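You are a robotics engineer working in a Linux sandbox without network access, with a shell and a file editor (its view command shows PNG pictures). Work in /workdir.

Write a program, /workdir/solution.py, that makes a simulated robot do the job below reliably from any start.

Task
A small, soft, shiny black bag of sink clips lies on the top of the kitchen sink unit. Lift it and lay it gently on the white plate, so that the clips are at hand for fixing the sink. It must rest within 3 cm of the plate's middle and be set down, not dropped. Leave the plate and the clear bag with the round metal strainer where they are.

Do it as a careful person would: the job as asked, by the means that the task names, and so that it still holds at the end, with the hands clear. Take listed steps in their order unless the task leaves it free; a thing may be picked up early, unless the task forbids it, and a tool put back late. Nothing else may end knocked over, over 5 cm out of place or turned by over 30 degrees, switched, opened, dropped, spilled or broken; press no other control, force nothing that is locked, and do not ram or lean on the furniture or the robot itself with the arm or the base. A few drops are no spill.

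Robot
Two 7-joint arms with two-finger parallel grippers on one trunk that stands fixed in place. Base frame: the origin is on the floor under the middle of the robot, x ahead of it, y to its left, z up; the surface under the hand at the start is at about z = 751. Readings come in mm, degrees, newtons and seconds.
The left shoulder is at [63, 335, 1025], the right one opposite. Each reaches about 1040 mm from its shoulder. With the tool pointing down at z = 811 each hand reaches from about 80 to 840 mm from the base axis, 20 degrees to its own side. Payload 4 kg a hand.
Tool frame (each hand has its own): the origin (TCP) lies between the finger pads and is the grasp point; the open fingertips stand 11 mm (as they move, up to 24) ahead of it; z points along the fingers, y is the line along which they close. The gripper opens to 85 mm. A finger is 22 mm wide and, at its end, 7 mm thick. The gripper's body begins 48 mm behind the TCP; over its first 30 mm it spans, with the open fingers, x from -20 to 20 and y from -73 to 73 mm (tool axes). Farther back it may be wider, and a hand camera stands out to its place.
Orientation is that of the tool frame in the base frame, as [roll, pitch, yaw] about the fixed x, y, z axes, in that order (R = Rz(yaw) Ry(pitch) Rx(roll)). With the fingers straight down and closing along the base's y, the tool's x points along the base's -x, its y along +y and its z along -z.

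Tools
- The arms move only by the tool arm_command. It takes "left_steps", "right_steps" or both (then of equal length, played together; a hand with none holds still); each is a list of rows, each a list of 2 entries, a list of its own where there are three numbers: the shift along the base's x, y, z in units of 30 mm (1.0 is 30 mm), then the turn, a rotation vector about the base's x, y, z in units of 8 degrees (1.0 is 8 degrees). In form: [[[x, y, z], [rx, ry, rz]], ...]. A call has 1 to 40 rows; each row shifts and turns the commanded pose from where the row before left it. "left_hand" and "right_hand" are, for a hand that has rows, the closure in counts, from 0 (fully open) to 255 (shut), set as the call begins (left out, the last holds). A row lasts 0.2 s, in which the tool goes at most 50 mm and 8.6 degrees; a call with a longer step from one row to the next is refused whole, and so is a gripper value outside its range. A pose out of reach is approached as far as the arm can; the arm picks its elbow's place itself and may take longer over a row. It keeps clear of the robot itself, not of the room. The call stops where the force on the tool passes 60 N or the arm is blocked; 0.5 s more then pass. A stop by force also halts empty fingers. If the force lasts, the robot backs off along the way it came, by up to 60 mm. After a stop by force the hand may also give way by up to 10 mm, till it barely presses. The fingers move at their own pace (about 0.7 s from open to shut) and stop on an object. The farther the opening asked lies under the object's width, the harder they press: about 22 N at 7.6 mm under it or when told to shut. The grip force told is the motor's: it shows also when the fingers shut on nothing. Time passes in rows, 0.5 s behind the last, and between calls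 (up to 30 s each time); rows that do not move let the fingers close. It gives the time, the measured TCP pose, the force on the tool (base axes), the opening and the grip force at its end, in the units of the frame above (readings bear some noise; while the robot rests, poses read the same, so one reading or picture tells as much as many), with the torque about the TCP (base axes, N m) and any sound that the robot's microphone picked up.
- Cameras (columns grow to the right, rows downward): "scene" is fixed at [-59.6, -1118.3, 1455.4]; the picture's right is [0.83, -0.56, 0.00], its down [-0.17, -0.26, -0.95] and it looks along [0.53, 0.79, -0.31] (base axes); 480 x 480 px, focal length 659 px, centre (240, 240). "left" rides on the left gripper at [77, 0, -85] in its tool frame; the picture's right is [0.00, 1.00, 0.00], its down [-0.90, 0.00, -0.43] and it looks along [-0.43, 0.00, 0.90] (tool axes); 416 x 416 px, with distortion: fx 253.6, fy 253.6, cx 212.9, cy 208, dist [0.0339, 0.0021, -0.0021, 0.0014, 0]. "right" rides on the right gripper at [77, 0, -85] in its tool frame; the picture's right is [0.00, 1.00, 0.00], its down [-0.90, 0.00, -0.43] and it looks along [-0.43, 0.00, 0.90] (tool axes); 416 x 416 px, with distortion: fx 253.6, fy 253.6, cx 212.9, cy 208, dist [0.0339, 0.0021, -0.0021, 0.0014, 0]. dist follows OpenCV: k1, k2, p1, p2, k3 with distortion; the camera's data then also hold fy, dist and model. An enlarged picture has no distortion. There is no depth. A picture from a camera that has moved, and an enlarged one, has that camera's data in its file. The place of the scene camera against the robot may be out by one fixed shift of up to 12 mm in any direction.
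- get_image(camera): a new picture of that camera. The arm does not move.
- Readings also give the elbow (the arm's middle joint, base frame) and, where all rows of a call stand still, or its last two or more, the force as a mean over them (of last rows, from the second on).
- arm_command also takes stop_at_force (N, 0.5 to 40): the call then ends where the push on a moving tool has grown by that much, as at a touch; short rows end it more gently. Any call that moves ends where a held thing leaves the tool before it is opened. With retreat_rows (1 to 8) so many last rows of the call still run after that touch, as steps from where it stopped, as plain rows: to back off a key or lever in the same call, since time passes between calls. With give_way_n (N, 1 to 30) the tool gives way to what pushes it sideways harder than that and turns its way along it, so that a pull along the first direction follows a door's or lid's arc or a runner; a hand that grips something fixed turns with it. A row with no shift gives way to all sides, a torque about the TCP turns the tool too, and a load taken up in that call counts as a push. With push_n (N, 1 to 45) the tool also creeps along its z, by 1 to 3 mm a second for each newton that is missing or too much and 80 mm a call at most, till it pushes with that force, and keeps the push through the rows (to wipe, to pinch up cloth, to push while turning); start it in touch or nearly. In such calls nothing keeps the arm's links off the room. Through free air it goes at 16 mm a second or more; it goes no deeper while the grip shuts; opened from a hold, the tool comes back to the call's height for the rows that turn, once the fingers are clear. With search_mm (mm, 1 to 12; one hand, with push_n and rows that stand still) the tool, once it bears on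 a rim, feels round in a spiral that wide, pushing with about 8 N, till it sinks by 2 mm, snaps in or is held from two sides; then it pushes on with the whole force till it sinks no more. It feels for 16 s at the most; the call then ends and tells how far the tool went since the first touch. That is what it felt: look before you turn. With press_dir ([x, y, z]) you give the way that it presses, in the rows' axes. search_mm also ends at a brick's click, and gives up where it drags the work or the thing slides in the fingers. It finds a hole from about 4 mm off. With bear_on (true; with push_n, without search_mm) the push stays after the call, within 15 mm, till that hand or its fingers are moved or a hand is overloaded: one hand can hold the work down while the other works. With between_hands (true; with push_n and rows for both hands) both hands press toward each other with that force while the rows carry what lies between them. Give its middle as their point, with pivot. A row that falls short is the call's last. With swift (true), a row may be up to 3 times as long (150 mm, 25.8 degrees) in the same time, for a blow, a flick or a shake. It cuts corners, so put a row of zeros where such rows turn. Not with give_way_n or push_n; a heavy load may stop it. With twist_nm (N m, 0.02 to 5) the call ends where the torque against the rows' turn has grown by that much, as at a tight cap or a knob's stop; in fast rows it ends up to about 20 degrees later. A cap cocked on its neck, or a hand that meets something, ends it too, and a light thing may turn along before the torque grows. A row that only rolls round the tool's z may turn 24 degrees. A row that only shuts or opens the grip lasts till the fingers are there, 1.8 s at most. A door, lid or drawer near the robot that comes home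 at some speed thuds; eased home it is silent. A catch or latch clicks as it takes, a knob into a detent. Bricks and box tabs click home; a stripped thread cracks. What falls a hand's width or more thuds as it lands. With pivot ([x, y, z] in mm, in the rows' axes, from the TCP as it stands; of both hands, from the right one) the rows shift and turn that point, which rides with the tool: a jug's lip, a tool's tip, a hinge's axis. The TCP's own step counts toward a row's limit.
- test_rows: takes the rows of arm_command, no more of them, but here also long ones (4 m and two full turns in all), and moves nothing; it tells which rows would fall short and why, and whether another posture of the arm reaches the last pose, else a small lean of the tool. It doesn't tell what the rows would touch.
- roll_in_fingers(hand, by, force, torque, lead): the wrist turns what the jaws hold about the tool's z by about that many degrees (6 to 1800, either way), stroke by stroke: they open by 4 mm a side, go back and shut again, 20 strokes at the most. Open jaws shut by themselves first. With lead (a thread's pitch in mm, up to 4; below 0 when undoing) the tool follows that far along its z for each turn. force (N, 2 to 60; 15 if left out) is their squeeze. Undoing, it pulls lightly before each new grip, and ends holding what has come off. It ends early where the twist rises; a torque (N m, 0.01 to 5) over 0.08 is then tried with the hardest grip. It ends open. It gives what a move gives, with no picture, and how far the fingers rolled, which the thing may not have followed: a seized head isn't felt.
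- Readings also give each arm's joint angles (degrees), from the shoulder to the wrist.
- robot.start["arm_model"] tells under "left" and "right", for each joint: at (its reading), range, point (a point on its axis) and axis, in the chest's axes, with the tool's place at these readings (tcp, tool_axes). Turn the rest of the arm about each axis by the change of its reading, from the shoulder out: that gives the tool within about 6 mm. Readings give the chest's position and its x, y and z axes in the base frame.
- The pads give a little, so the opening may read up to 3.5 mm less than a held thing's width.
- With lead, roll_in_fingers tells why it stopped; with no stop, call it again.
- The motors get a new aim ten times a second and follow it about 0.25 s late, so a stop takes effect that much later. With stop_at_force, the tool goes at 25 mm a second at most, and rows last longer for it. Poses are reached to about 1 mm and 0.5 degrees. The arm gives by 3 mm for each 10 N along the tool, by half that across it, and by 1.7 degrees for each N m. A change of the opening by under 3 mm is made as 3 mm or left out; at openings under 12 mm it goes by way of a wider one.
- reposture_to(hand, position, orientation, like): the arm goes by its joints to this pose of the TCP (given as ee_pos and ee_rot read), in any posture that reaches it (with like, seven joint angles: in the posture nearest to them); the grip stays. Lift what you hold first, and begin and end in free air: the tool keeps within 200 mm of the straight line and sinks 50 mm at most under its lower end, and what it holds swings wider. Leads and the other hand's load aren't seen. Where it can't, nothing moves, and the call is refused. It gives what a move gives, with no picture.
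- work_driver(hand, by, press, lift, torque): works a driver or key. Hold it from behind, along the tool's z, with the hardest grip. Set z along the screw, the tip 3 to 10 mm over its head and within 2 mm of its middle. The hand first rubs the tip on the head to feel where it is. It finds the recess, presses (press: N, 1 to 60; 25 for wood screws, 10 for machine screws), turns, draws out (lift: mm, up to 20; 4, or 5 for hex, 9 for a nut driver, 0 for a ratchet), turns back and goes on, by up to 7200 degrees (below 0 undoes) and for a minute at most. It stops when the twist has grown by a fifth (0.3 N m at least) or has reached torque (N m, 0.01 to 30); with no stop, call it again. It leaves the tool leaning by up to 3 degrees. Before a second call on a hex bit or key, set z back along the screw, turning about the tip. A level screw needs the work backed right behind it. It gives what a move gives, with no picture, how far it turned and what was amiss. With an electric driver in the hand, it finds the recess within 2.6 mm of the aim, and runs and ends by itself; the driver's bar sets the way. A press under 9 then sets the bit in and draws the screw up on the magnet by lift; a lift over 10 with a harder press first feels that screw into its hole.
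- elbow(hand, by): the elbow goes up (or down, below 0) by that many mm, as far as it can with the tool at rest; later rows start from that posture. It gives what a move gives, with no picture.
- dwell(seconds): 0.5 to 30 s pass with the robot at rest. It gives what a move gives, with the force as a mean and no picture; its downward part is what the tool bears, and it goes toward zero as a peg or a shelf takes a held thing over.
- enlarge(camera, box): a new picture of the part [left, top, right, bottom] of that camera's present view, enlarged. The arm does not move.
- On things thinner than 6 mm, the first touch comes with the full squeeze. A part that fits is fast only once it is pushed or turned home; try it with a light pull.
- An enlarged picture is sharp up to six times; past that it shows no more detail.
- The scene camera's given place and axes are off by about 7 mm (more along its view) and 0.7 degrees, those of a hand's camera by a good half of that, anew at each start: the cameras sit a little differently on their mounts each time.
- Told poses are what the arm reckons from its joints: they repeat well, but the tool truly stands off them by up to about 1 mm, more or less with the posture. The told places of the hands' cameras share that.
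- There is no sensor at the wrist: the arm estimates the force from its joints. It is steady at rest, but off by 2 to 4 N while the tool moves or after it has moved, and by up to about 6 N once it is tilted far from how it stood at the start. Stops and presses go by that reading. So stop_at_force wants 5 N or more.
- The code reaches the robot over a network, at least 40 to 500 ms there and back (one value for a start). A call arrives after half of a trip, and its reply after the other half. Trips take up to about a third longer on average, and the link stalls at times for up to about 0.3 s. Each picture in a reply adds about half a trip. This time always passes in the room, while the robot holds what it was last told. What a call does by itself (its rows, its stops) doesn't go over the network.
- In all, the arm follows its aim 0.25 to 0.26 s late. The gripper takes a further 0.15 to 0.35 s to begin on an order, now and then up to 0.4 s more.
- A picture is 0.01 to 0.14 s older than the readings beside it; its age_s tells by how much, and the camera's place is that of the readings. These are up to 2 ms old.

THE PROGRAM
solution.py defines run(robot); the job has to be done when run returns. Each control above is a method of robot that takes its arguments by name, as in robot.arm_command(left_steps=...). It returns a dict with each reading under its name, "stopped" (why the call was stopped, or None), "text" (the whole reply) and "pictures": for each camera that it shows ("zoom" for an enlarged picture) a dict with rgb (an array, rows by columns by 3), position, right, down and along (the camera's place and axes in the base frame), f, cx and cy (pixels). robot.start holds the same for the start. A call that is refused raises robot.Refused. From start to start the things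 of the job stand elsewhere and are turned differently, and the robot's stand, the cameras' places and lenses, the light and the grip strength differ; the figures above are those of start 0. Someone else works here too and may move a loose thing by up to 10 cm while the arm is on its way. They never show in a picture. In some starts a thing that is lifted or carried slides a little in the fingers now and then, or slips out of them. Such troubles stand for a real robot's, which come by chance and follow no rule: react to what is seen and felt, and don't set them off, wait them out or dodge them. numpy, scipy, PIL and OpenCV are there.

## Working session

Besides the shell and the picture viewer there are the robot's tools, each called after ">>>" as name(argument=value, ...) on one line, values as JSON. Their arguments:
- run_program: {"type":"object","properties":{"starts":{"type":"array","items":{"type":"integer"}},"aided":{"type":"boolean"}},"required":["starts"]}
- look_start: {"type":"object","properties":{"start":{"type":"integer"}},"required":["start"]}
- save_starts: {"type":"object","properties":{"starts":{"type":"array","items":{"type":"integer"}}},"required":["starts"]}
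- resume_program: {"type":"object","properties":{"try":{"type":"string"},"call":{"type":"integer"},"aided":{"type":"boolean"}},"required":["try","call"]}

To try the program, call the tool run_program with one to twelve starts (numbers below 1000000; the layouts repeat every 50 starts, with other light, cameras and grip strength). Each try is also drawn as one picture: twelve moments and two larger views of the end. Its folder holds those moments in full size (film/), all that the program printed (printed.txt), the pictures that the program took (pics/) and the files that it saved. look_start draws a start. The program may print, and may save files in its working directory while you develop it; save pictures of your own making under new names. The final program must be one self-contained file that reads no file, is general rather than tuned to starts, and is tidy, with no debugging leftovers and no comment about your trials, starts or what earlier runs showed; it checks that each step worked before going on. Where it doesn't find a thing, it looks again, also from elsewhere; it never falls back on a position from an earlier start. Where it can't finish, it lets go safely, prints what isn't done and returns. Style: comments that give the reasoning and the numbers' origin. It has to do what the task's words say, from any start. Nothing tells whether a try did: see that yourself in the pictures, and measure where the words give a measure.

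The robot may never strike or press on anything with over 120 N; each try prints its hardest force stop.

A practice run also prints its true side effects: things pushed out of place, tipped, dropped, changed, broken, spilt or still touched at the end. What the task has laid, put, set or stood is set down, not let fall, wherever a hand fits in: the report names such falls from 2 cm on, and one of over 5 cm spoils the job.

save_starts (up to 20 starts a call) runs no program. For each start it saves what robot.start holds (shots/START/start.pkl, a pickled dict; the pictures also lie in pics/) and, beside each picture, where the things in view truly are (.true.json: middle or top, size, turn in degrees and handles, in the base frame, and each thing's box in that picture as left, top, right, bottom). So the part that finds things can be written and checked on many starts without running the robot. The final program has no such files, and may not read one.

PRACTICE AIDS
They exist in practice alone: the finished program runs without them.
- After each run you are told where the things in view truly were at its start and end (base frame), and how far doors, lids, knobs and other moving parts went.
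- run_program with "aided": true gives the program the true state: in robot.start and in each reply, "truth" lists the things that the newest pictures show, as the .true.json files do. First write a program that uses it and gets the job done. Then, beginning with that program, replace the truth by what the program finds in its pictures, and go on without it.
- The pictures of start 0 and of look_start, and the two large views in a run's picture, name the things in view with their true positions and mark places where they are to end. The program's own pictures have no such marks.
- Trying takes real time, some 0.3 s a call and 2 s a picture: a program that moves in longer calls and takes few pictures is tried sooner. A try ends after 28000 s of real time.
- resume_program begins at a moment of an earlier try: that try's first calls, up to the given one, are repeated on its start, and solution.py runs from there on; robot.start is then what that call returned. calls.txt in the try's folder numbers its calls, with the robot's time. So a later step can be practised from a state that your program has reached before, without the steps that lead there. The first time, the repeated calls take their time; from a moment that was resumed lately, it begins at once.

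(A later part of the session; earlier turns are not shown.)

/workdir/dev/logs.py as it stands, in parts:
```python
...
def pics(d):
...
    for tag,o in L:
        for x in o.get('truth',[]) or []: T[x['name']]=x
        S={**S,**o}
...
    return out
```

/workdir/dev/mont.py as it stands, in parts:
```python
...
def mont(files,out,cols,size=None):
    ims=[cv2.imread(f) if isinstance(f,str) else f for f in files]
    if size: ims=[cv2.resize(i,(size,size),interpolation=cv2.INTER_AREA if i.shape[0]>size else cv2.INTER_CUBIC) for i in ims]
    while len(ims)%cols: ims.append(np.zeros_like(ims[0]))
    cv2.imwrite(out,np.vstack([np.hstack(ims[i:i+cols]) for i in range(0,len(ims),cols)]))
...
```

View /workdir/dev/m1.png

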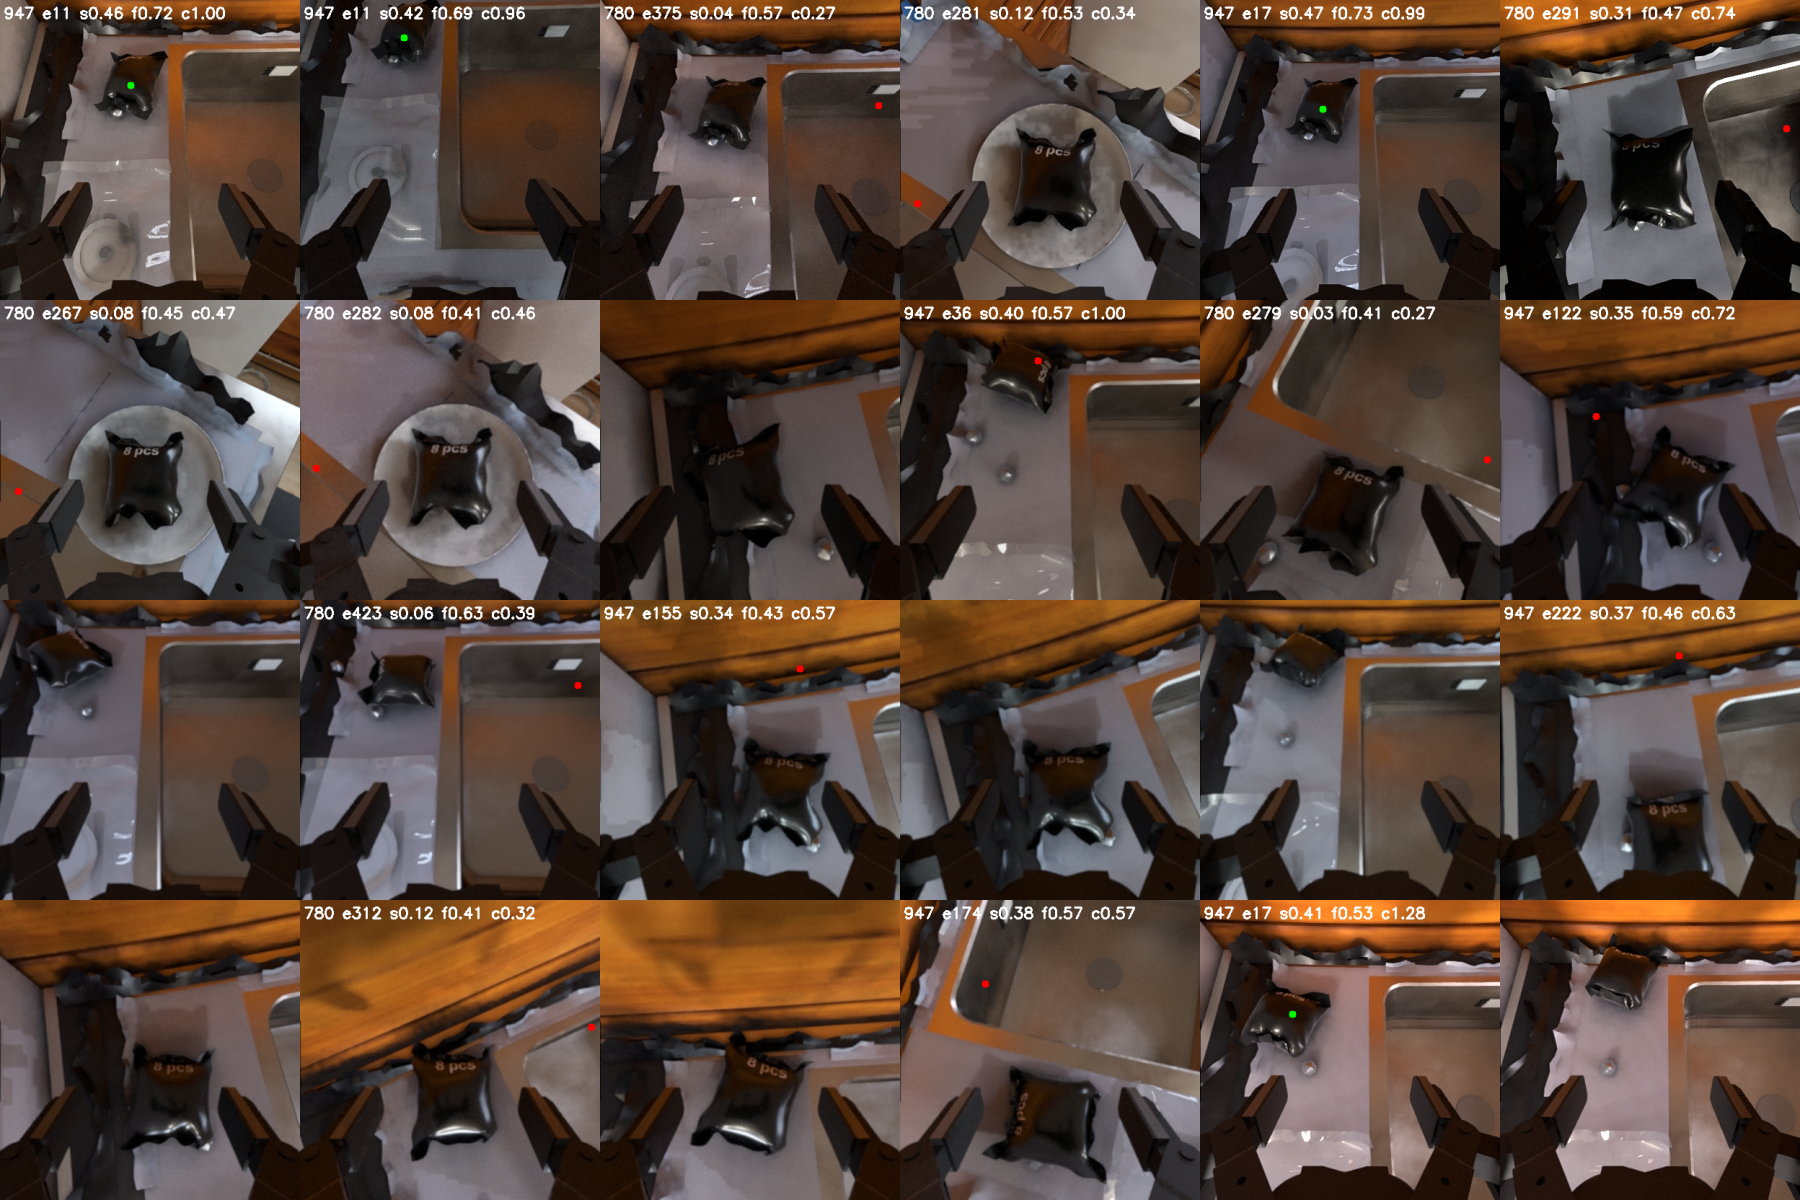

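```bash
cd /workdir; ls; ls dev runs shots; cat dev/vis.py
```

```text
dev
pics
runs
shots
solution.py
start0
dev:
e1.py
e2.py
e3.py
e4.py
geo.py
kin.py
lib.py
lib2.py
logs.py
m1.png
m2.png
mont.py
rect.py
show.py
summ.py
t1.py
t2.py
t3.py
vis.py

runs:
002_start3
003_start3
004_start0
004_start1
004_start10
004_start11
004_start18
004_start2
004_start4
004_start5
004_start6
004_start7
004_start8
004_start9
005_start105
005_start12
005_start1216
005_start13
005_start14
005_start15
005_start16
005_start17
005_start19
005_start50018
005_start53
005_start777001
006_start102
006_start109
006_start55
006_start60
006_start64
006_start66

shots:
0
1
10
11
12
13
14
15
16
17
18
19
2
3
4
5
6
7
8
9
import itertools
import cv2
import numpy as np
from scipy import ndimage
from scipy.spatial.transform import Rotation

WORKTOP_Z = 917.0
BASIN_FLOOR_Z = 751.0
BASIN_HALF = 224.0
BASIN_CORNER = 35.0
PLATE_RADIUS = 99.0
PLATE_RIM_Z = WORKTOP_Z + 20
BAG_HALF_HEIGHT = 30.0

def finger_boxes(opening):
    inner = opening / 2
    boxes = [((-25, 25), (-35, 35), (-78, -55))]
    for side in (-1, 1):
        boxes += [((-11, 11), (inner * side, (inner + 7) * side), (-28, 11)),
                  ((-13, 13), ((inner - 5) * side, (inner + 20) * side), (-70, -28)),
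                  ((-8, 8), (inner * side, 70 * side), (-78, -45))]
    return boxes
HELD_BAG_BOXES = [((-30, 30), (-18, 18), (-50, 25)), ((25, 36), (-36, 36), (20, 35))]


def corners(box):
    return np.array(list(itertools.product(*box)), float)


def project(picture, points):
    offset = points - picture["position"]
    depth = offset @ picture["along"]
    safe = np.maximum(depth, 1.0)
    x, y = offset @ picture["right"] / safe, offset @ picture["down"] / safe
    k1, k2, p1, p2, k3 = picture.get("dist", np.zeros(5))
    r2 = x * x + y * y
    radial = 1 + r2 * (k1 + r2 * (k2 + r2 * k3))
    u = x * radial + 2 * p1 * x * y + p2 * (r2 + 2 * x * x)
    v = y * radial + p1 * (r2 + 2 * y * y) + 2 * p2 * x * y
    pixels = np.stack([picture["cx"] + picture["f"] * u,
                       picture["cy"] + picture.get("fy", picture["f"]) * v], axis=-1)
    return pixels - 0.5, (depth > 1) & (r2 < 2)


def unhidden(picture, position, rotation, opening):
    clear = np.zeros(picture["rgb"].shape[:2], np.uint8)
    clear[3:-3, 3:-3] = 1
    tool = dict(picture, dist=np.zeros(5))
    for box in finger_boxes(opening) + (HELD_BAG_BOXES if opening < 70 else []):
        pixels, _ = project(tool, position + rotation.apply(corners(box)))
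        hull = cv2.convexHull(np.round(pixels).astype(np.int32))
        cv2.fillConvexPoly(clear, hull, 0)
        cv2.polylines(clear, [hull], True, 0, 20)
    return clear


class TopView:
    def __init__(self, picture, z, centre=(550, 0), half=(400, 650), step=2.0):
        self.step = step
        self.origin = np.subtract(centre[:2], half)
        x, y = np.meshgrid(*[o + np.arange(0, 2 * h, step) for o, h in zip(self.origin, half)], indexing="ij")
        self.x, self.y = x, y
        pixels, ahead = project(picture, np.stack([x, y, np.full_like(x, z)], axis=-1))
        pixels = np.where(ahead[..., None], pixels, -1).astype(np.float32)
        self.rgb = cv2.remap(picture["rgb"].astype(np.float32), pixels, None, cv2.INTER_LINEAR, borderMode=cv2.BORDER_REPLICATE)
        self.valid = cv2.remap(picture["clear"], pixels, None, cv2.INTER_NEAREST) > 0

    def place(self, cell):
        return self.origin + self.step * np.asarray(cell, float)


def outline(half_x, half_y, corner, spacing=8.0):
    """Rows of (x, y, normal x, normal y) along a rectangle with rounded corners."""
    flat_x, flat_y = half_x - corner, half_y - corner
    quarter = [(half_x, y, 1, 0) for y in np.arange(spacing / 2, flat_y, spacing)]
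    quarter += [(x, half_y, 0, 1) for x in np.arange(spacing / 2, flat_x, spacing)]
    quarter += [(flat_x + corner * np.cos(a), flat_y + corner * np.sin(a), np.cos(a), np.sin(a))
                for a in np.arange(spacing / 2, corner * np.pi / 2, spacing) / max(corner, 1)]
    return np.vstack([np.multiply(quarter, (sx, sy, sx, sy)) for sx in (-1, 1) for sy in (-1, 1)])


def fit_outline(views, points):
    votes = seen = 0
    for view in views:
        logs = cv2.GaussianBlur(np.log(view.rgb + 15), (0, 0), 2.0 / view.step)
        gx, gy = np.gradient(logs, view.step, axis=(0, 1))
        xx, xy, yy = (cv2.GaussianBlur(np.mean(g, axis=2), (0, 0), 1.5 / view.step) for g in (gx * gx, gx * gy, gy * gy))
        total = xx + yy + 0.002 ** 2
        valid = view.valid.astype(np.float32)
        for x, y, nx, ny in points:
            edge = ((nx * nx * xx + 2 * nx * ny * xy + ny * ny * yy) / total).astype(np.float32) ** 6 * valid
            shift = np.float32([[1, 0, -y / view.step], [0, 1, -x / view.step]])
            votes = votes + cv2.warpAffine(edge, shift, edge.shape[::-1])
            seen = seen + cv2.warpAffine(valid, shift, edge.shape[::-1])
    score = (votes - 0.4 * seen) / len(points)
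    best = np.unravel_index(np.argmax(score), score.shape)
    return views[0].place(best), score[best], votes[best] / max(seen[best], 1), seen[best] / len(points)


def fit_bag(view, allowed):
    shade = cv2.GaussianBlur(np.log(view.rgb[..., 1] + 10), (0, 0), 1.0)
    shade = cv2.morphologyEx(shade, cv2.MORPH_OPEN, disc(round(8 / view.step)))
    valid = view.valid.astype(np.float32)
    core = disc(round(28 / view.step)).astype(np.float32)
    inside = cv2.filter2D(shade, -1, core / core.sum())
    ring = outline(68, 68, 68, spacing=14) [:, :2] / view.step
    votes = sum(np.clip((shifted(shade, cell) - inside) / 0.4, 0, 1) * shifted(valid, cell) for cell in ring)
    seen = sum(shifted(valid, cell) for cell in ring)
    whole = cv2.erode(valid, disc(round(22 / view.step)), borderValue=0) > 0
    score = np.where(whole & allowed, (votes - 0.5 * seen) / len(ring), -1)
    best = np.unravel_index(np.argmax(score), score.shape)
    if score[best] <= 0:
        return None
    cells = np.round(best + ring).astype(int).clip(0, np.array(shade.shape) - 1).T
    around = np.percentile(shade[tuple(cells)][view.valid[tuple(cells)]], 60)
    dark = np.clip(0.5 + 2 * ((around + inside[best]) / 2 - shade) / (around - inside[best]), 0, 1)
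    reach = round(100 / view.step)
    window = cv2.getRectSubPix(np.where(view.valid, dark, 0.3).astype(np.float32), (2 * reach + 1,) * 2, (float(best[1]), float(best[0])))
    half = round(76 / view.step)
    x, y = np.mgrid[-half:half + 1, -half:half + 1] * view.step
    fits = []
    for yaw in range(-90, 90, 5):
        c, s = np.cos(np.radians(yaw)), np.sin(np.radians(yaw))
        out = np.maximum(abs(c * x + s * y) - 46, abs(c * y - s * x) - 39)
        body, band = np.clip(0.5 - out / 8, 0, 1), np.clip(1 - abs(out - 10) / 12, 0, 1)
        match = cv2.matchTemplate(window, (body / body.sum() - band / band.sum()).astype(np.float32), cv2.TM_CCORR)
        cell = np.unravel_index(np.argmax(match), match.shape)
        fits.append((match[cell], yaw, np.add(best, cell) - (reach - half)))
    fit, yaw, cell = max(fits, key=lambda f: f[0])
    return view.place(cell), yaw, score[best], fit, around - inside[best], np.exp(inside[best]) - 10


def shifted(image, cell):
    return cv2.warpAffine(image, np.float32([[1, 0, -cell[1]], [0, 1, -cell[0]]]), image.shape[::-1])


def disc(radius):
    return cv2.getStructuringElement(cv2.MORPH_ELLIPSE, (2 * radius + 1,) * 2)
```

```bash
cd /workdir; cat dev/lib2.py; cat dev/e3.py; cat dev/t3.py; cat dev/logs.py; cat dev/t1.py; cat dev/t2.py
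```

```text
import numpy as np, pickle, cv2, json
from scipy.spatial.transform import Rotation as Rot
def frame(heading,tilt,roll=0):
    base=Rot.from_matrix(np.array([[1,0,0],[0,-1,0],[0,0,-1.]]))
    return Rot.from_euler('z',heading,degrees=True)*Rot.from_euler('y',-tilt,degrees=True)*base*Rot.from_euler('z',roll,degrees=True)
class R:
    loud=()
    def __init__(s,robot):
        s.r=robot; s.s=robot.start; s.log=[]; s.aim={h:s.pose(h) for h in('left','right')}; s.T={}; s.note('start',s.s)
    def note(s,tag,o):
        for x in o.get('truth',[]) or []: s.T[x['name']]=x
        s.log.append((tag,o))
    def save(s): pickle.dump(s.log,open('log.pkl','wb'))
    def pose(s,h): return np.array(s.s[h+'_ee_pos']),Rot.from_euler('xyz',s.s[h+'_ee_rot'],degrees=True)
    def rep(s,h,tag=''):
        t=s.s; s.note(tag,t); b=s.T.get('sink clip pack',{}); p=s.T.get('side plate',{})
        if t['stopped'] and tag!='lower' or tag in s.loud: print(tag,t['clock'],'|',t[h+'_ee_pos'],'F',t[h+'_force'],'w',t[h+'_gripper_width'],t[h+'_grip_force'],'el',t[h+'_elbow'],'bag',b.get('centre'),b.get('top_z'),'pl',p.get('centre'),(t['stopped'] or '')[:90],[v for k,v in t.items() if 'sound' in k] or '')
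    def go(s,h,p,r=None,mm=40,deg=8,rv=None,tag='',**k):
        p0,r0=s.aim[h]; d=np.array(p,float)-p0
        if rv is None: rv=np.zeros(3) if r is None else (r*r0.inv()).as_rotvec(degrees=True)
        rv=np.array(rv,float)
        n=int(max(1,np.ceil(np.linalg.norm(d)/mm),np.ceil(np.linalg.norm(rv)/deg)))
        rows=[[(d/n/30).tolist(),(rv/n/8).tolist()]]*n
        s.aim[h]=(np.array(p,float),Rot.from_rotvec(rv,degrees=True)*r0)
        for i in range(0,len(rows),40):
            s.s=s.r.arm_command(**{h+'_steps':rows[i:i+40]},**k)
            if s.s['stopped']: s.aim[h]=s.pose(h); break
        s.rep(h,tag); return s.s
    def pic(s,c,tag):
        o=s.r.get_image(camera=c); s.note(tag,o); return o['pictures'][c]
    def zoom(s,c,box,tag):
        o=s.r.enlarge(camera=c,box=[int(b) for b in box]); s.note(tag,o); return o['pictures']['zoom']
    def side(s,X,tag,w=45):
        c=np.clip(proj(s.r.start['pictures']['scene'],X),w,480-w); s.zoom('scene',[c[0]-w,c[1]-w,c[0]+w,c[1]+w],tag)
    def bag(s): return np.array(s.T['sink clip pack']['centre'])
    def plate(s): return np.array(s.T['side plate']['centre'])
def proj(p,X):
    d=np.array(X,float)-p['position']; z=d@p['along']
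    return np.array([p['cx']+p['f']*(d@p['right'])/z,p['cy']+p['f']*(d@p['down'])/z])
def tilt_for(p):
    D=np.hypot(p[0]-63,p[1]-335)
    for t in range(35,71,1):
        if np.hypot(D-309.5*np.sin(np.radians(t)),p[2]-1025+309.5*np.cos(np.radians(t)))<715: break
    return t
def run(robot):
    r=R(robot)
    try: job(r)
    finally: r.save()
def job(r):
    r.go('right',[290,-400,1170],frame(0,20,180),tag='rview'); r.pic('right','rview')
    r.go('right',[300,-480,1190],frame(0,15,180),tag='rpark'); r.pic('right','rpark'); print(r.s['right_ee_pos'])
    r.go('left',[330,200,1130],tag='ready')
    r.go('left',[330,200,1130],rv=[0,0,180],deg=20,tag='roll')
    r.go('left',[490,290,1080],frame(0,50),tag='survey'); r.pic('left','survey')
    for k in range(3):
        b=r.bag(); c=np.array(r.T['sink clip pack']['corners']); e=c[0]+c[3]-c[1]-c[2]; yaw=(np.degrees(np.arctan2(e[1],e[0]))+90)%180-90
        t=tilt_for(r.plate()+[0,0,85]); F=frame(yaw,t)
        r.go('left',b+[-20,0,85],F,tag='hover'); r.pic('left','hover')
        if np.linalg.norm(r.bag()-b)<6: break
    b=r.bag()
    r.go('left',b+[0,0,55],F,mm=20,tag='over')
    r.go('left',b+[0,0,-2],F,mm=5,stop_at_force=15,tag='down'); r.pic('left','down')
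    r.go('left',b+[0,0,4],F,mm=1.2,left_hand=140,tag='close')
    r.go('left',b+[0,0,65],F,mm=10,tag='lift'); r.pic('left','lift')
    for k in range(3):
        pl=r.plate(); h=np.degrees(np.arctan2(pl[1]-335,pl[0]-63)); t=max(t,tilt_for(pl+[0,0,85]))
        r.go('left',pl+[0,0,85],frame(h,t),mm=25,tag='carry'); r.pic('left','carry')
        print('in hand',(r.bag()-r.pose('left')[0]).round(),r.s['left_gripper_width'],r.s['left_grip_force'])
        if r.s['left_grip_force']<2:
            print('LOST'); r.pic('scene','lost'); r.pic('right','lost'); return
        if np.linalg.norm(r.plate()-pl)<6: break
    r.go('left',pl+[0,0,25],mm=4,stop_at_force=5,tag='lower'); r.pic('left','lower'); r.pic('right','lower')
    p=r.aim['left'][0]
    r.go('left',p+[0,0,-4],mm=.8,left_hand=0,tag='open')
    r.go('left',pl+[-10,10,130],mm=10,tag='up'); r.pic('left','up'); r.pic('right','up')
from t1 import *
def tyaw(T):
    c=np.array(T['corners'])[:,:2]; c=c-c.mean(0); w,v=np.linalg.eigh(c.T@c); return np.degrees(np.arctan2(v[1,1],v[0,1]))
res={}; bad=[]
for d in sorted(glob.glob('runs/00[456]_*')):
    P=pics(d); B=np.array(P[0][3]['sink clip pack']['centre'][:2])-[674,297]+[561,-18]
    for tag,c,p,T,o in P:
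        if c!='left' or o['left_gripper_width']<80 or tag not in('survey','hover','up','basin'): continue
        p=prep(p,c,o,tag); b=np.array(T['sink clip pack']['centre']); out=[]
        uv,ok=project(p,b); vis=ok and 30<uv[0]<386 and 30<uv[1]<386 and cv2.erode(p['clear'],disc(20))[int(uv[1]),int(uv[0])]
        for z in (947,780):
            v=TopView(p,z,B,(380,560)); x,y=v.x-B[0],v.y-B[1]; m=np.maximum(abs(x),abs(y))
            al=(m<200) if z<900 else (m>205)&(x>-300)&(x<255)&(y<440)&(y>-510)
            r=fit_bag(v,al)
            if r: out.append((r,z))
        for r,z in out:
            e=r[0]-b[:2]; good=np.linalg.norm(e)<30 and abs(z-b[2])<50
            res.setdefault((d[5:8],tag,'T' if good else 'F'),[]).append([np.linalg.norm(e),*r[2:],r[1]])
            if (good and (r[3]<.45 or np.linalg.norm(e)>10)) or (not good and r[3]>.4):
                im=p['rgb'][...,::-1].copy(); u,_=project(p,np.r_[r[0],z]); cv2.circle(im,tuple(u.astype(int)),5,(0,255,0) if good else (0,0,255),-1); cv2.putText(im,'%d e%.0f s%.2f f%.2f c%.2f'%(z,np.linalg.norm(e),*r[2:5]),(5,25),0,.7,(255,255,255),2); bad.append(im)
        if vis and not any(np.linalg.norm(r[0]-b[:2])<30 for r,z in out): print('missed',d,tag); bad.append(p['rgb'][...,::-1].copy())
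np.set_printoptions(suppress=True,precision=2,linewidth=200)
for k,v in sorted(res.items()): v=np.array(v); print(k,len(v),'min',v.min(0),'max',v.max(0))
print(len(bad)); mont(bad[::max(1,len(bad)//24)][:24],'dev/m1.png',6,300)
import pickle,glob,numpy as np,cv2,sys
sys.path.insert(0,'/workdir/dev')
from mont import mont
def pics(d):
    L=pickle.load(open(d+'/log.pkl','rb')); T={}; out=[]; S={}
    for tag,o in L:
        for x in o.get('truth',[]) or []: T[x['name']]=x
        S={**S,**o}
        for c,p in o.get('pictures',{}).items(): out.append((tag,c,p,dict(T),S))
    return out
import sys,time; sys.path.insert(0,'/workdir/dev')
from logs import *; from vis import *
def prep(p,c,o,tag):
    R=Rotation.from_euler('xyz',o[c+'_ee_rot'],degrees=True); p=dict(p)
    p['clear']=unhidden(p,np.array(o[c+'_ee_pos']),R,o[c+'_gripper_width']); return p
if __name__=='__main__':
    res={}; ims=[]
    for d in sorted(glob.glob('runs/00[45]_*')):
        P=pics(d); st=[]
        for tag,c,p,T,o in P:
            if c not in('left','right'): continue
            p=prep(p,c,o,tag)
            if tag=='start': st.append(p); off=np.array(T['sink clip pack']['centre'][:2])-[674,297]
            if tag in('survey','hover','down','lift') or (tag,c)==('start','left'): continue
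            t=time.time(); xy,s,f,n=fit_outline([TopView(p,PLATE_RIM_Z,np.array(T['side plate']['centre'])+[30.5,-20.5,0],(230,230))],*outline(PLATE_RADIUS,PLATE_RADIUS)); t=time.time()-t
            res.setdefault((tag,c),[]).append((np.linalg.norm(xy-T['side plate']['centre'][:2]),s,f,n,*(xy-T['side plate']['centre'][:2])))
            if d.endswith(('005_start12','005_start14')) and tag in('rview','hover','carry','lower','up','survey') and (c=='left' or tag=='rview'): ims.append((p['rgb']*(.5+.5*p['clear'][...,None])+(1-p['clear'][...,None])*np.array([0,60,0])).astype('uint8')[...,::-1])
        xy,s,f,n=fit_outline([TopView(p,WORKTOP_Z) for p in st],*outline(BASIN_HALF,BASIN_CORNER))
        res.setdefault('basin',[]).append((np.linalg.norm(xy-off-[567,-14]),s,f,n,*(xy-off-[567,-14])))
    for k,v in res.items():
        v=np.array(v); ok=v[:,0]<20
        print(k,'ok',ok.sum(),'/',len(v), 'err max %.1f score min %.2f frac min %.2f seen min %.2f'%(v[ok,0].max(),*v[ok,1:4].min(0)) if ok.any() else '', '| bad: score max %.2f frac max %.2f'%tuple(v[~ok,1:3].max(0)) if (~ok).any() else '',v[ok,4:].mean(0).round(1),v[ok,4:].std(0).round(1))
    print(t); mont(ims,'dev/m1.png',6,300)
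from t1 import *
D=[]
for d in sorted(glob.glob('runs/00[45]_*')):
    P=pics(d); T=P[0][3]; off=np.array(T['sink clip pack']['centre'][:2])-[674,297]+[567,-14]
    D.append([TopView(prep(p,c,o,tag),WORKTOP_Z,off+[0,0],(340,350),step=3.) for tag,c,p,T,o in P if tag=='start' and c!='scene']+[off])
def ev(pts):
    r=np.array([[*(xy-v[2]),s,f] for v in D for xy,s,f,n in [fit_outline(v[:2],pts)]]); return r[:,:2].mean(0).round(1),r[:,:2].std(0).round(1),np.abs(r[:,:2]-r[:,:2].mean(0)).max(0).round(),r[:,2:].mean(0).round(2),r[:,2:].min(0).round(2)
for ix,iy,ox,oy in [(224,224,243,258),(220,222,240,258),(226,224,240,256),(222,222,240,256)]:
    print(ix,iy,ev(outline(ix,iy,35,16)));print(ox,oy,ev(outline(ox,oy,0,16)));print('both',ev(np.vstack([outline(ix,iy,35,16),outline(ox,oy,0,16)])))
```

```bash
cd /workdir; cat dev/mont.py; cat dev/kin.py; cat dev/e4.py; python3 - <<'E'
import sys; sys.path.insert(0,'dev')
from logs import *
ims=[]
for d in ['runs/004_start0','runs/005_start12','runs/005_start14']:
    P=pics(d)
    for tag,c,p,T,o in P:
        if tag in('rview','survey','hover','down','carry','up') and (c=='left' or tag=='rview'):
            ims.append(p['rgb'][...,::-1].copy())
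print(len(ims))
mont(ims[:18],'dev/m1.png',6,300)
print(P[0][4].keys())
print({k:(v if k!='rgb' else v.shape) for k,v in P[0][2].items()})
print({k:(v if k!='rgb' else v.shape) for k,v in P[1][2].items()})
E
```

```text
import sys,cv2,numpy as np
def mont(files,out,cols,size=None):
    ims=[cv2.imread(f) if isinstance(f,str) else f for f in files]
    if size: ims=[cv2.resize(i,(size,size),interpolation=cv2.INTER_AREA if i.shape[0]>size else cv2.INTER_CUBIC) for i in ims]
    while len(ims)%cols: ims.append(np.zeros_like(ims[0]))
    cv2.imwrite(out,np.vstack([np.hstack(ims[i:i+cols]) for i in range(0,len(ims),cols)]))
if __name__=='__main__':
    mont(sys.argv[4:],sys.argv[1],int(sys.argv[2]),int(sys.argv[3]))
import numpy as np,pickle
from scipy.spatial.transform import Rotation as Rot
from scipy.optimize import least_squares
M=pickle.load(open('/workdir/shots/0/start.pkl','rb'))['arm_model']
def fk(q,h='left'):
    m=M[h]; R=np.eye(3); t=np.zeros(3); pts=[]
    for a,a0,p,ax in zip(q,m['at'],m['point'],m['axis']):
        p=np.array(p); pts.append(R@p+t); r=Rot.from_rotvec(np.array(ax)/np.linalg.norm(ax)*(a-a0),degrees=True).as_matrix()
        t=t+R@(p-r@p); R=R@r
    o=np.array([0,0,1025.])
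    return np.array(pts)+o,R@m['tcp']+t+o,R@np.array(m['tool_axes']).T
def ik(p,R,q0,ey,h='left'):
    def f(q):
        P,t,A=fk(q,h); return np.r_[t-p,300*Rot.from_matrix(A@R.as_matrix().T).as_rotvec(),.3*(P[3][1]-ey)]
    return least_squares(f,q0).x
def run(robot):
    r=R(robot)
    try: job(r)
    finally: r.save()
def rep(r,h,p,F,like,tag):
    r.s=r.r.reposture_to(hand=h,position=list(map(float,p)),orientation=F.as_euler('xyz',degrees=True).tolist(),like=like); r.aim[h]=(np.array(p,float),F); r.rep(h,tag)
def yaw_of(r):
    c=np.array(r.T['sink clip pack']['corners']); e=c[0]+c[3]-c[1]-c[2]; return (np.degrees(np.arctan2(e[1],e[0]))+90)%180-90
def grab(r,side=0,dyaw=0,t=35,tag=''):
    b=r.bag(); yaw=yaw_of(r)+dyaw; F=frame(yaw,t); o=F.apply([0,side,0])
    r.go('left',b+o+[0,0,90],F,tag='hover'); r.pic('left','hover')
    r.go('left',b+o+[0,0,50],F,mm=20,tag='over')
    r.go('left',b+o+[0,0,-2],F,mm=5,stop_at_force=15,tag='down'); d=r.bag()-b
    r.go('left',b+o+[0,0,6],F,mm=1.6,left_hand=140,tag='close')
    r.go('left',b+o+[0,0,65],F,mm=10,tag='lift'); r.pic('left','lift')
    print('grab side',side,'dyaw',dyaw,'pushed',d,'in hand',F.inv().apply(r.bag()-r.pose('left')[0]).round(),r.s['left_gripper_width'],r.s['left_grip_force'])
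def put(r,p,yaw,t=35,dz=0):
    p=np.array(p,float); F=frame(yaw,t)
    r.go('left',[p[0],p[1],1012],F,mm=25,tag='carry')
    if not dz: r.go('left',p+[0,0,5],F,mm=5,stop_at_force=5,tag='lower')
    r.go('left',r.aim['left'][0]+[0,0,-4],F,mm=.8,left_hand=0,tag='open')
    r.go('left',[p[0],p[1],1045],F,mm=15,tag='up'); r.pic('left','up'); print('  put',p,'->',r.bag(),round(yaw_of(r)-yaw))
def job(r):
    b0=r.bag(); S=b0-[674,297,947]; k=int(abs(r.plate()[0]))
    rng=np.random.default_rng(k)
    r.go('right',[270,-550,1190],tag='rpark')
    r.go('left',[330,180,1110],tag='ready')
    rep(r,'left',[520,260,1070],frame(0,45),[110,19,116,124,-46,24,36],'survey'); r.pic('left','survey'); print(r.s['left_joint angles'],r.s['clock'])
    for side,dy,tgt,yaw in [(7,0,[690,375,947],-10),(-7,0,[760,300,947],-25),(0,20,[620,290,947],10),(10,-10,[674,297,947],-9)]:
        grab(r,side,dy); put(r,np.array(tgt)+S+[*rng.normal(0,6,2),0],yaw)
        r.go('left',[520,260,1070],frame(0,45),tag='survey'); r.pic('left','survey')
    grab(r,-10,0)
    put(r,S+[rng.uniform(430,700),rng.choice([170,-190,60]),947],rng.uniform(-50,-10),dz=1); print(r.s['left_joint angles'])
    for p,h,t in [([480,0,1060],-30,30),([600,0,1040],-20,30),([520,-130,1060],-40,35),([560,130,1050],-20,30)]:
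        r.go('left',S+p,frame(h,t),tag='basin'); r.pic('left','basin')
    b=r.bag(); r.go('left',[b[0],b[1],960],frame(-30,22),tag='basin'); r.pic('left','basin')
18
dict_keys(['stopped', 'text', 'clock', 'left_ee_pos', 'left_ee_rot', 'left_force', 'left_moment', 'left_gripper_width', 'left_grip_force', 'left_joint angles', 'left_elbow', 'right_ee_pos', 'right_ee_rot', 'right_force', 'right_moment', 'right_gripper_width', 'right_grip_force', 'right_joint angles', 'right_elbow', 'chest position', 'chest axes', 'truth', 'pictures', 'arm_model'])
{'position': array([ 599.7, -924.1, 1323.4]), 'right': array([0.9913, 0.1317, 0.    ]), 'down': array([ 0.0477, -0.3593, -0.932 ]), 'along': array([-0.1227,  0.9239, -0.3625]), 'f': 571.2, 'cx': 240.0, 'cy': 240.0, 'age_s': 0.043, 'rgb': (480, 480, 3)}
{'position': array([ 278.3, -124. , 1296.7]), 'right': array([ 2.e-04,  1.e+00, -2.e-04]), 'down': array([ 0.9038, -0.    ,  0.4279]), 'along': array([ 4.279e-01, -2.000e-04, -9.038e-01]), 'f': 253.6, 'cx': 212.9, 'cy': 208.0, 'fy': 253.6, 'dist': array([ 0.0339,  0.0021, -0.0021,  0.0014,  0.    ]), 'model': 'radial', 'age_s': 0.041, 'rgb': (416, 416, 3)}
```

View /workdir/dev/m1.png

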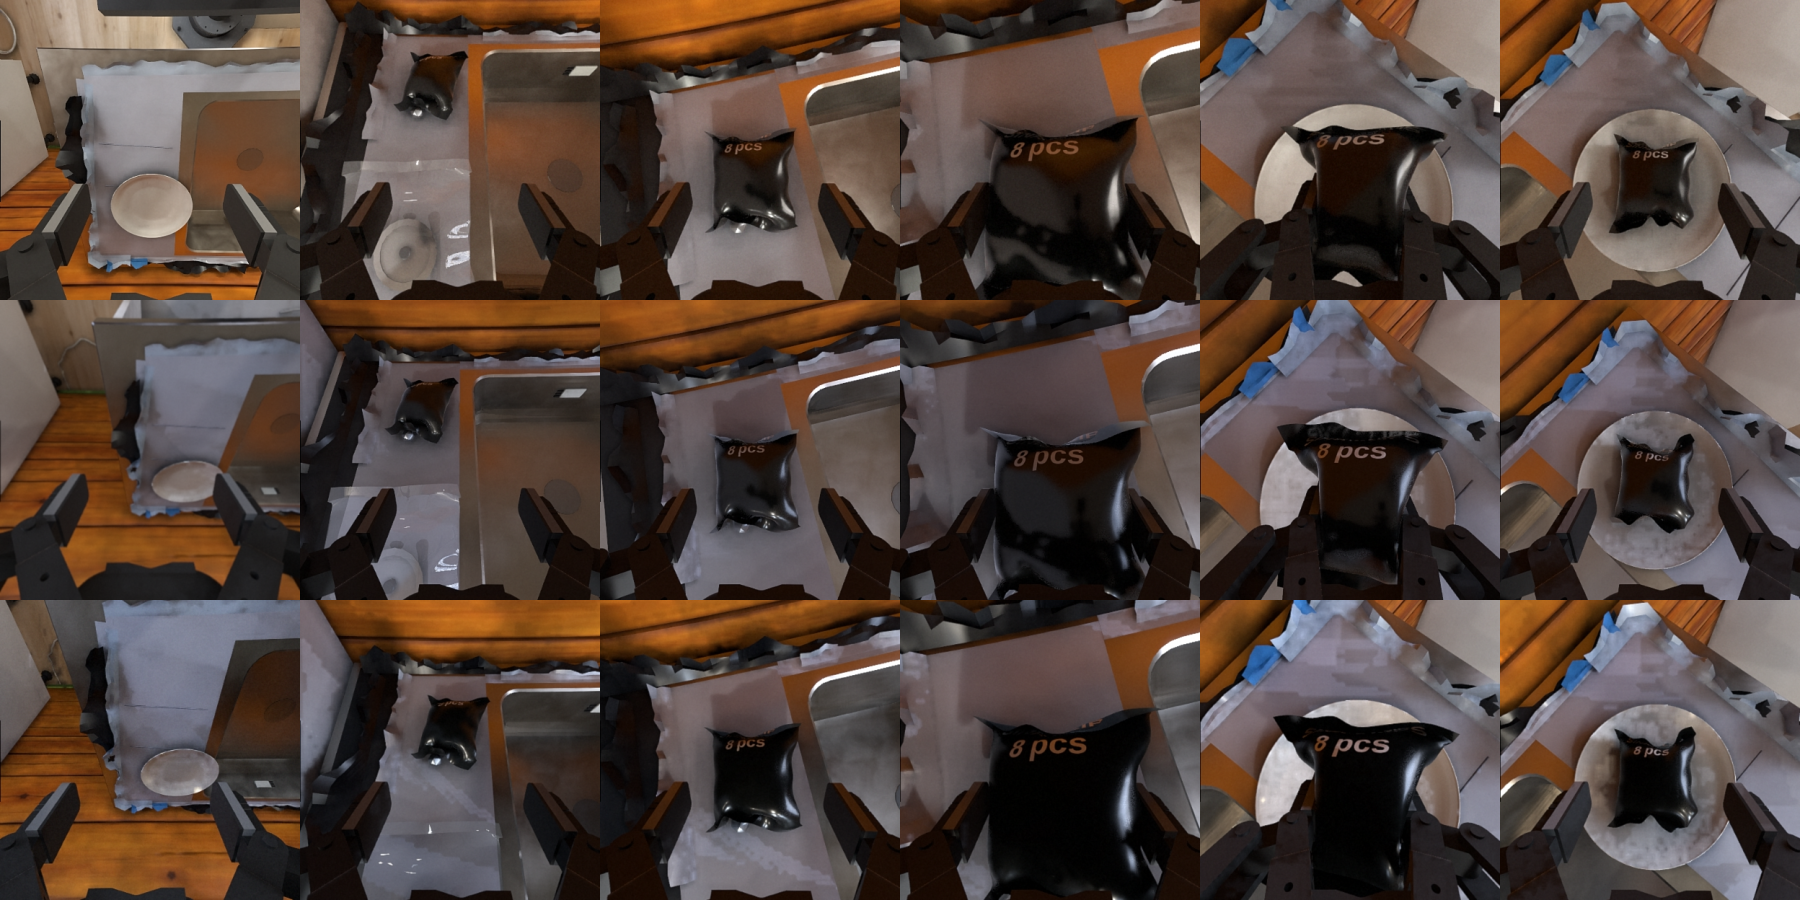

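```bash
cd /workdir; time python3 dev/t3.py
```

```text
missed runs/004_start18 up
missed runs/004_start7 survey
missed runs/004_start9 survey
missed runs/004_start9 up
missed runs/005_start19 survey
missed runs/005_start50018 survey
missed runs/005_start53 survey
missed runs/006_start102 up
missed runs/006_start102 survey
missed runs/006_start102 hover
missed runs/006_start102 survey
missed runs/006_start102 hover
missed runs/006_start109 up
missed runs/006_start109 survey
missed runs/006_start109 survey
missed runs/006_start109 hover
missed runs/006_start55 up
missed runs/006_start55 survey
missed runs/006_start55 hover
missed runs/006_start55 up
missed runs/006_start55 survey
missed runs/006_start55 hover
missed runs/006_start55 up
missed runs/006_start60 up
missed runs/006_start60 hover
missed runs/006_start60 up
missed runs/006_start60 survey
missed runs/006_start60 hover
missed runs/006_start60 hover
missed runs/006_start64 up
missed runs/006_start64 survey
missed runs/006_start64 hover
('004', 'hover', 'F') 9 min [105.12   0.05   0.22   0.33  29.04 -85.  ] max [112.33   0.24   0.32   0.55  58.7   70.  ]
('004', 'hover', 'T') 12 min [  1.41   0.44   0.76   1.05  12.26 -15.  ] max [  5.83   0.49   0.85   1.16  24.64 -10.  ]
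('004', 'survey', 'F') 10 min [121.43   0.01   0.09   0.23  10.56 -90.  ] max [432.95   0.44   0.66   1.21  67.75  85.  ]
('004', 'survey', 'T') 10 min [  3.16   0.42   0.69   0.96  14.13 -15.  ] max [13.34  0.5   0.75  1.1  25.51  0.  ]
('004', 'up', 'F') 13 min [ 87.09   0.08   0.15   0.32  23.14 -65.  ] max [289.28   0.46   0.6    1.14  95.25  65.  ]
('004', 'up', 'T') 10 min [  1.     0.46   0.73   1.33   8.44 -75.  ] max [ 10.2    0.5    0.8    1.55  23.5  -50.  ]
('005', 'hover', 'F') 10 min [100.85   0.01   0.14   0.27  20.72 -85.  ] max [291.11   0.31   0.47   0.76  57.01  70.  ]
('005', 'hover', 'T') 12 min [  1.41   0.44   0.79   1.03   4.34 -15.  ] max [  7.62   0.5    0.85   1.72  22.93 -10.  ]
('005', 'survey', 'F') 12 min [131.1    0.05   0.14   0.24  10.02 -40.  ] max [404.85   0.46   0.62   1.34  68.86  85.  ]
('005', 'survey', 'T') 9 min [  1.41   0.45   0.71   0.99   6.52 -15.  ] max [ 16.55   0.5    0.78   1.55  22.35 -10.  ]
('005', 'up', 'F') 10 min [ 89.36   0.08   0.21   0.4   17.55 -90.  ] max [284.41   0.41   0.61   1.19  78.83  10.  ]
('005', 'up', 'T') 12 min [  4.47   0.33   0.54   1.14   3.51 -70.  ] max [ 12.04   0.5    0.81   2.15  22.03 -20.  ]
('006', 'basin', 'F') 40 min [ 30.53   0.01   0.12   0.23  15.14 -90.  ] max [533.39   0.38   0.59   0.92  69.84  85.  ]
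('006', 'basin', 'T') 8 min [  2.     0.17   0.33   0.7   13.99 -35.  ] max [29.73  0.48  0.82  1.11 31.01 60.  ]
('006', 'hover', 'F') 25 min [ 32.25   0.03   0.13   0.27   8.16 -90.  ] max [486.89   0.5    0.66   1.54  87.85  85.  ]
('006', 'hover', 'T') 21 min [  2.     0.35   0.54   1.02   7.93 -90.  ] max [20.81  0.46  0.8   1.69 24.23 85.  ]
('006', 'survey', 'F') 30 min [ 35.38   0.     0.14   0.23   7.51 -90.  ] max [480.3    0.5    0.66   1.23  54.16  85.  ]
('006', 'survey', 'T') 22 min [  2.24   0.35   0.53   0.9   11.42 -90.  ] max [17.    0.5   0.83  1.58 26.46 80.  ]
('006', 'up', 'F') 27 min [ 41.23   0.03   0.12   0.24   7.11 -90.  ] max [564.13   0.5    0.65   1.47  94.29  85.  ]
('006', 'up', 'T') 16 min [  1.     0.3    0.52   0.87   7.45 -90.  ] max [27.2   0.5   0.83  1.7  25.09 85.  ]
155
real	0m35.556s
user	0m44.710s
sys	0m7.947s
```

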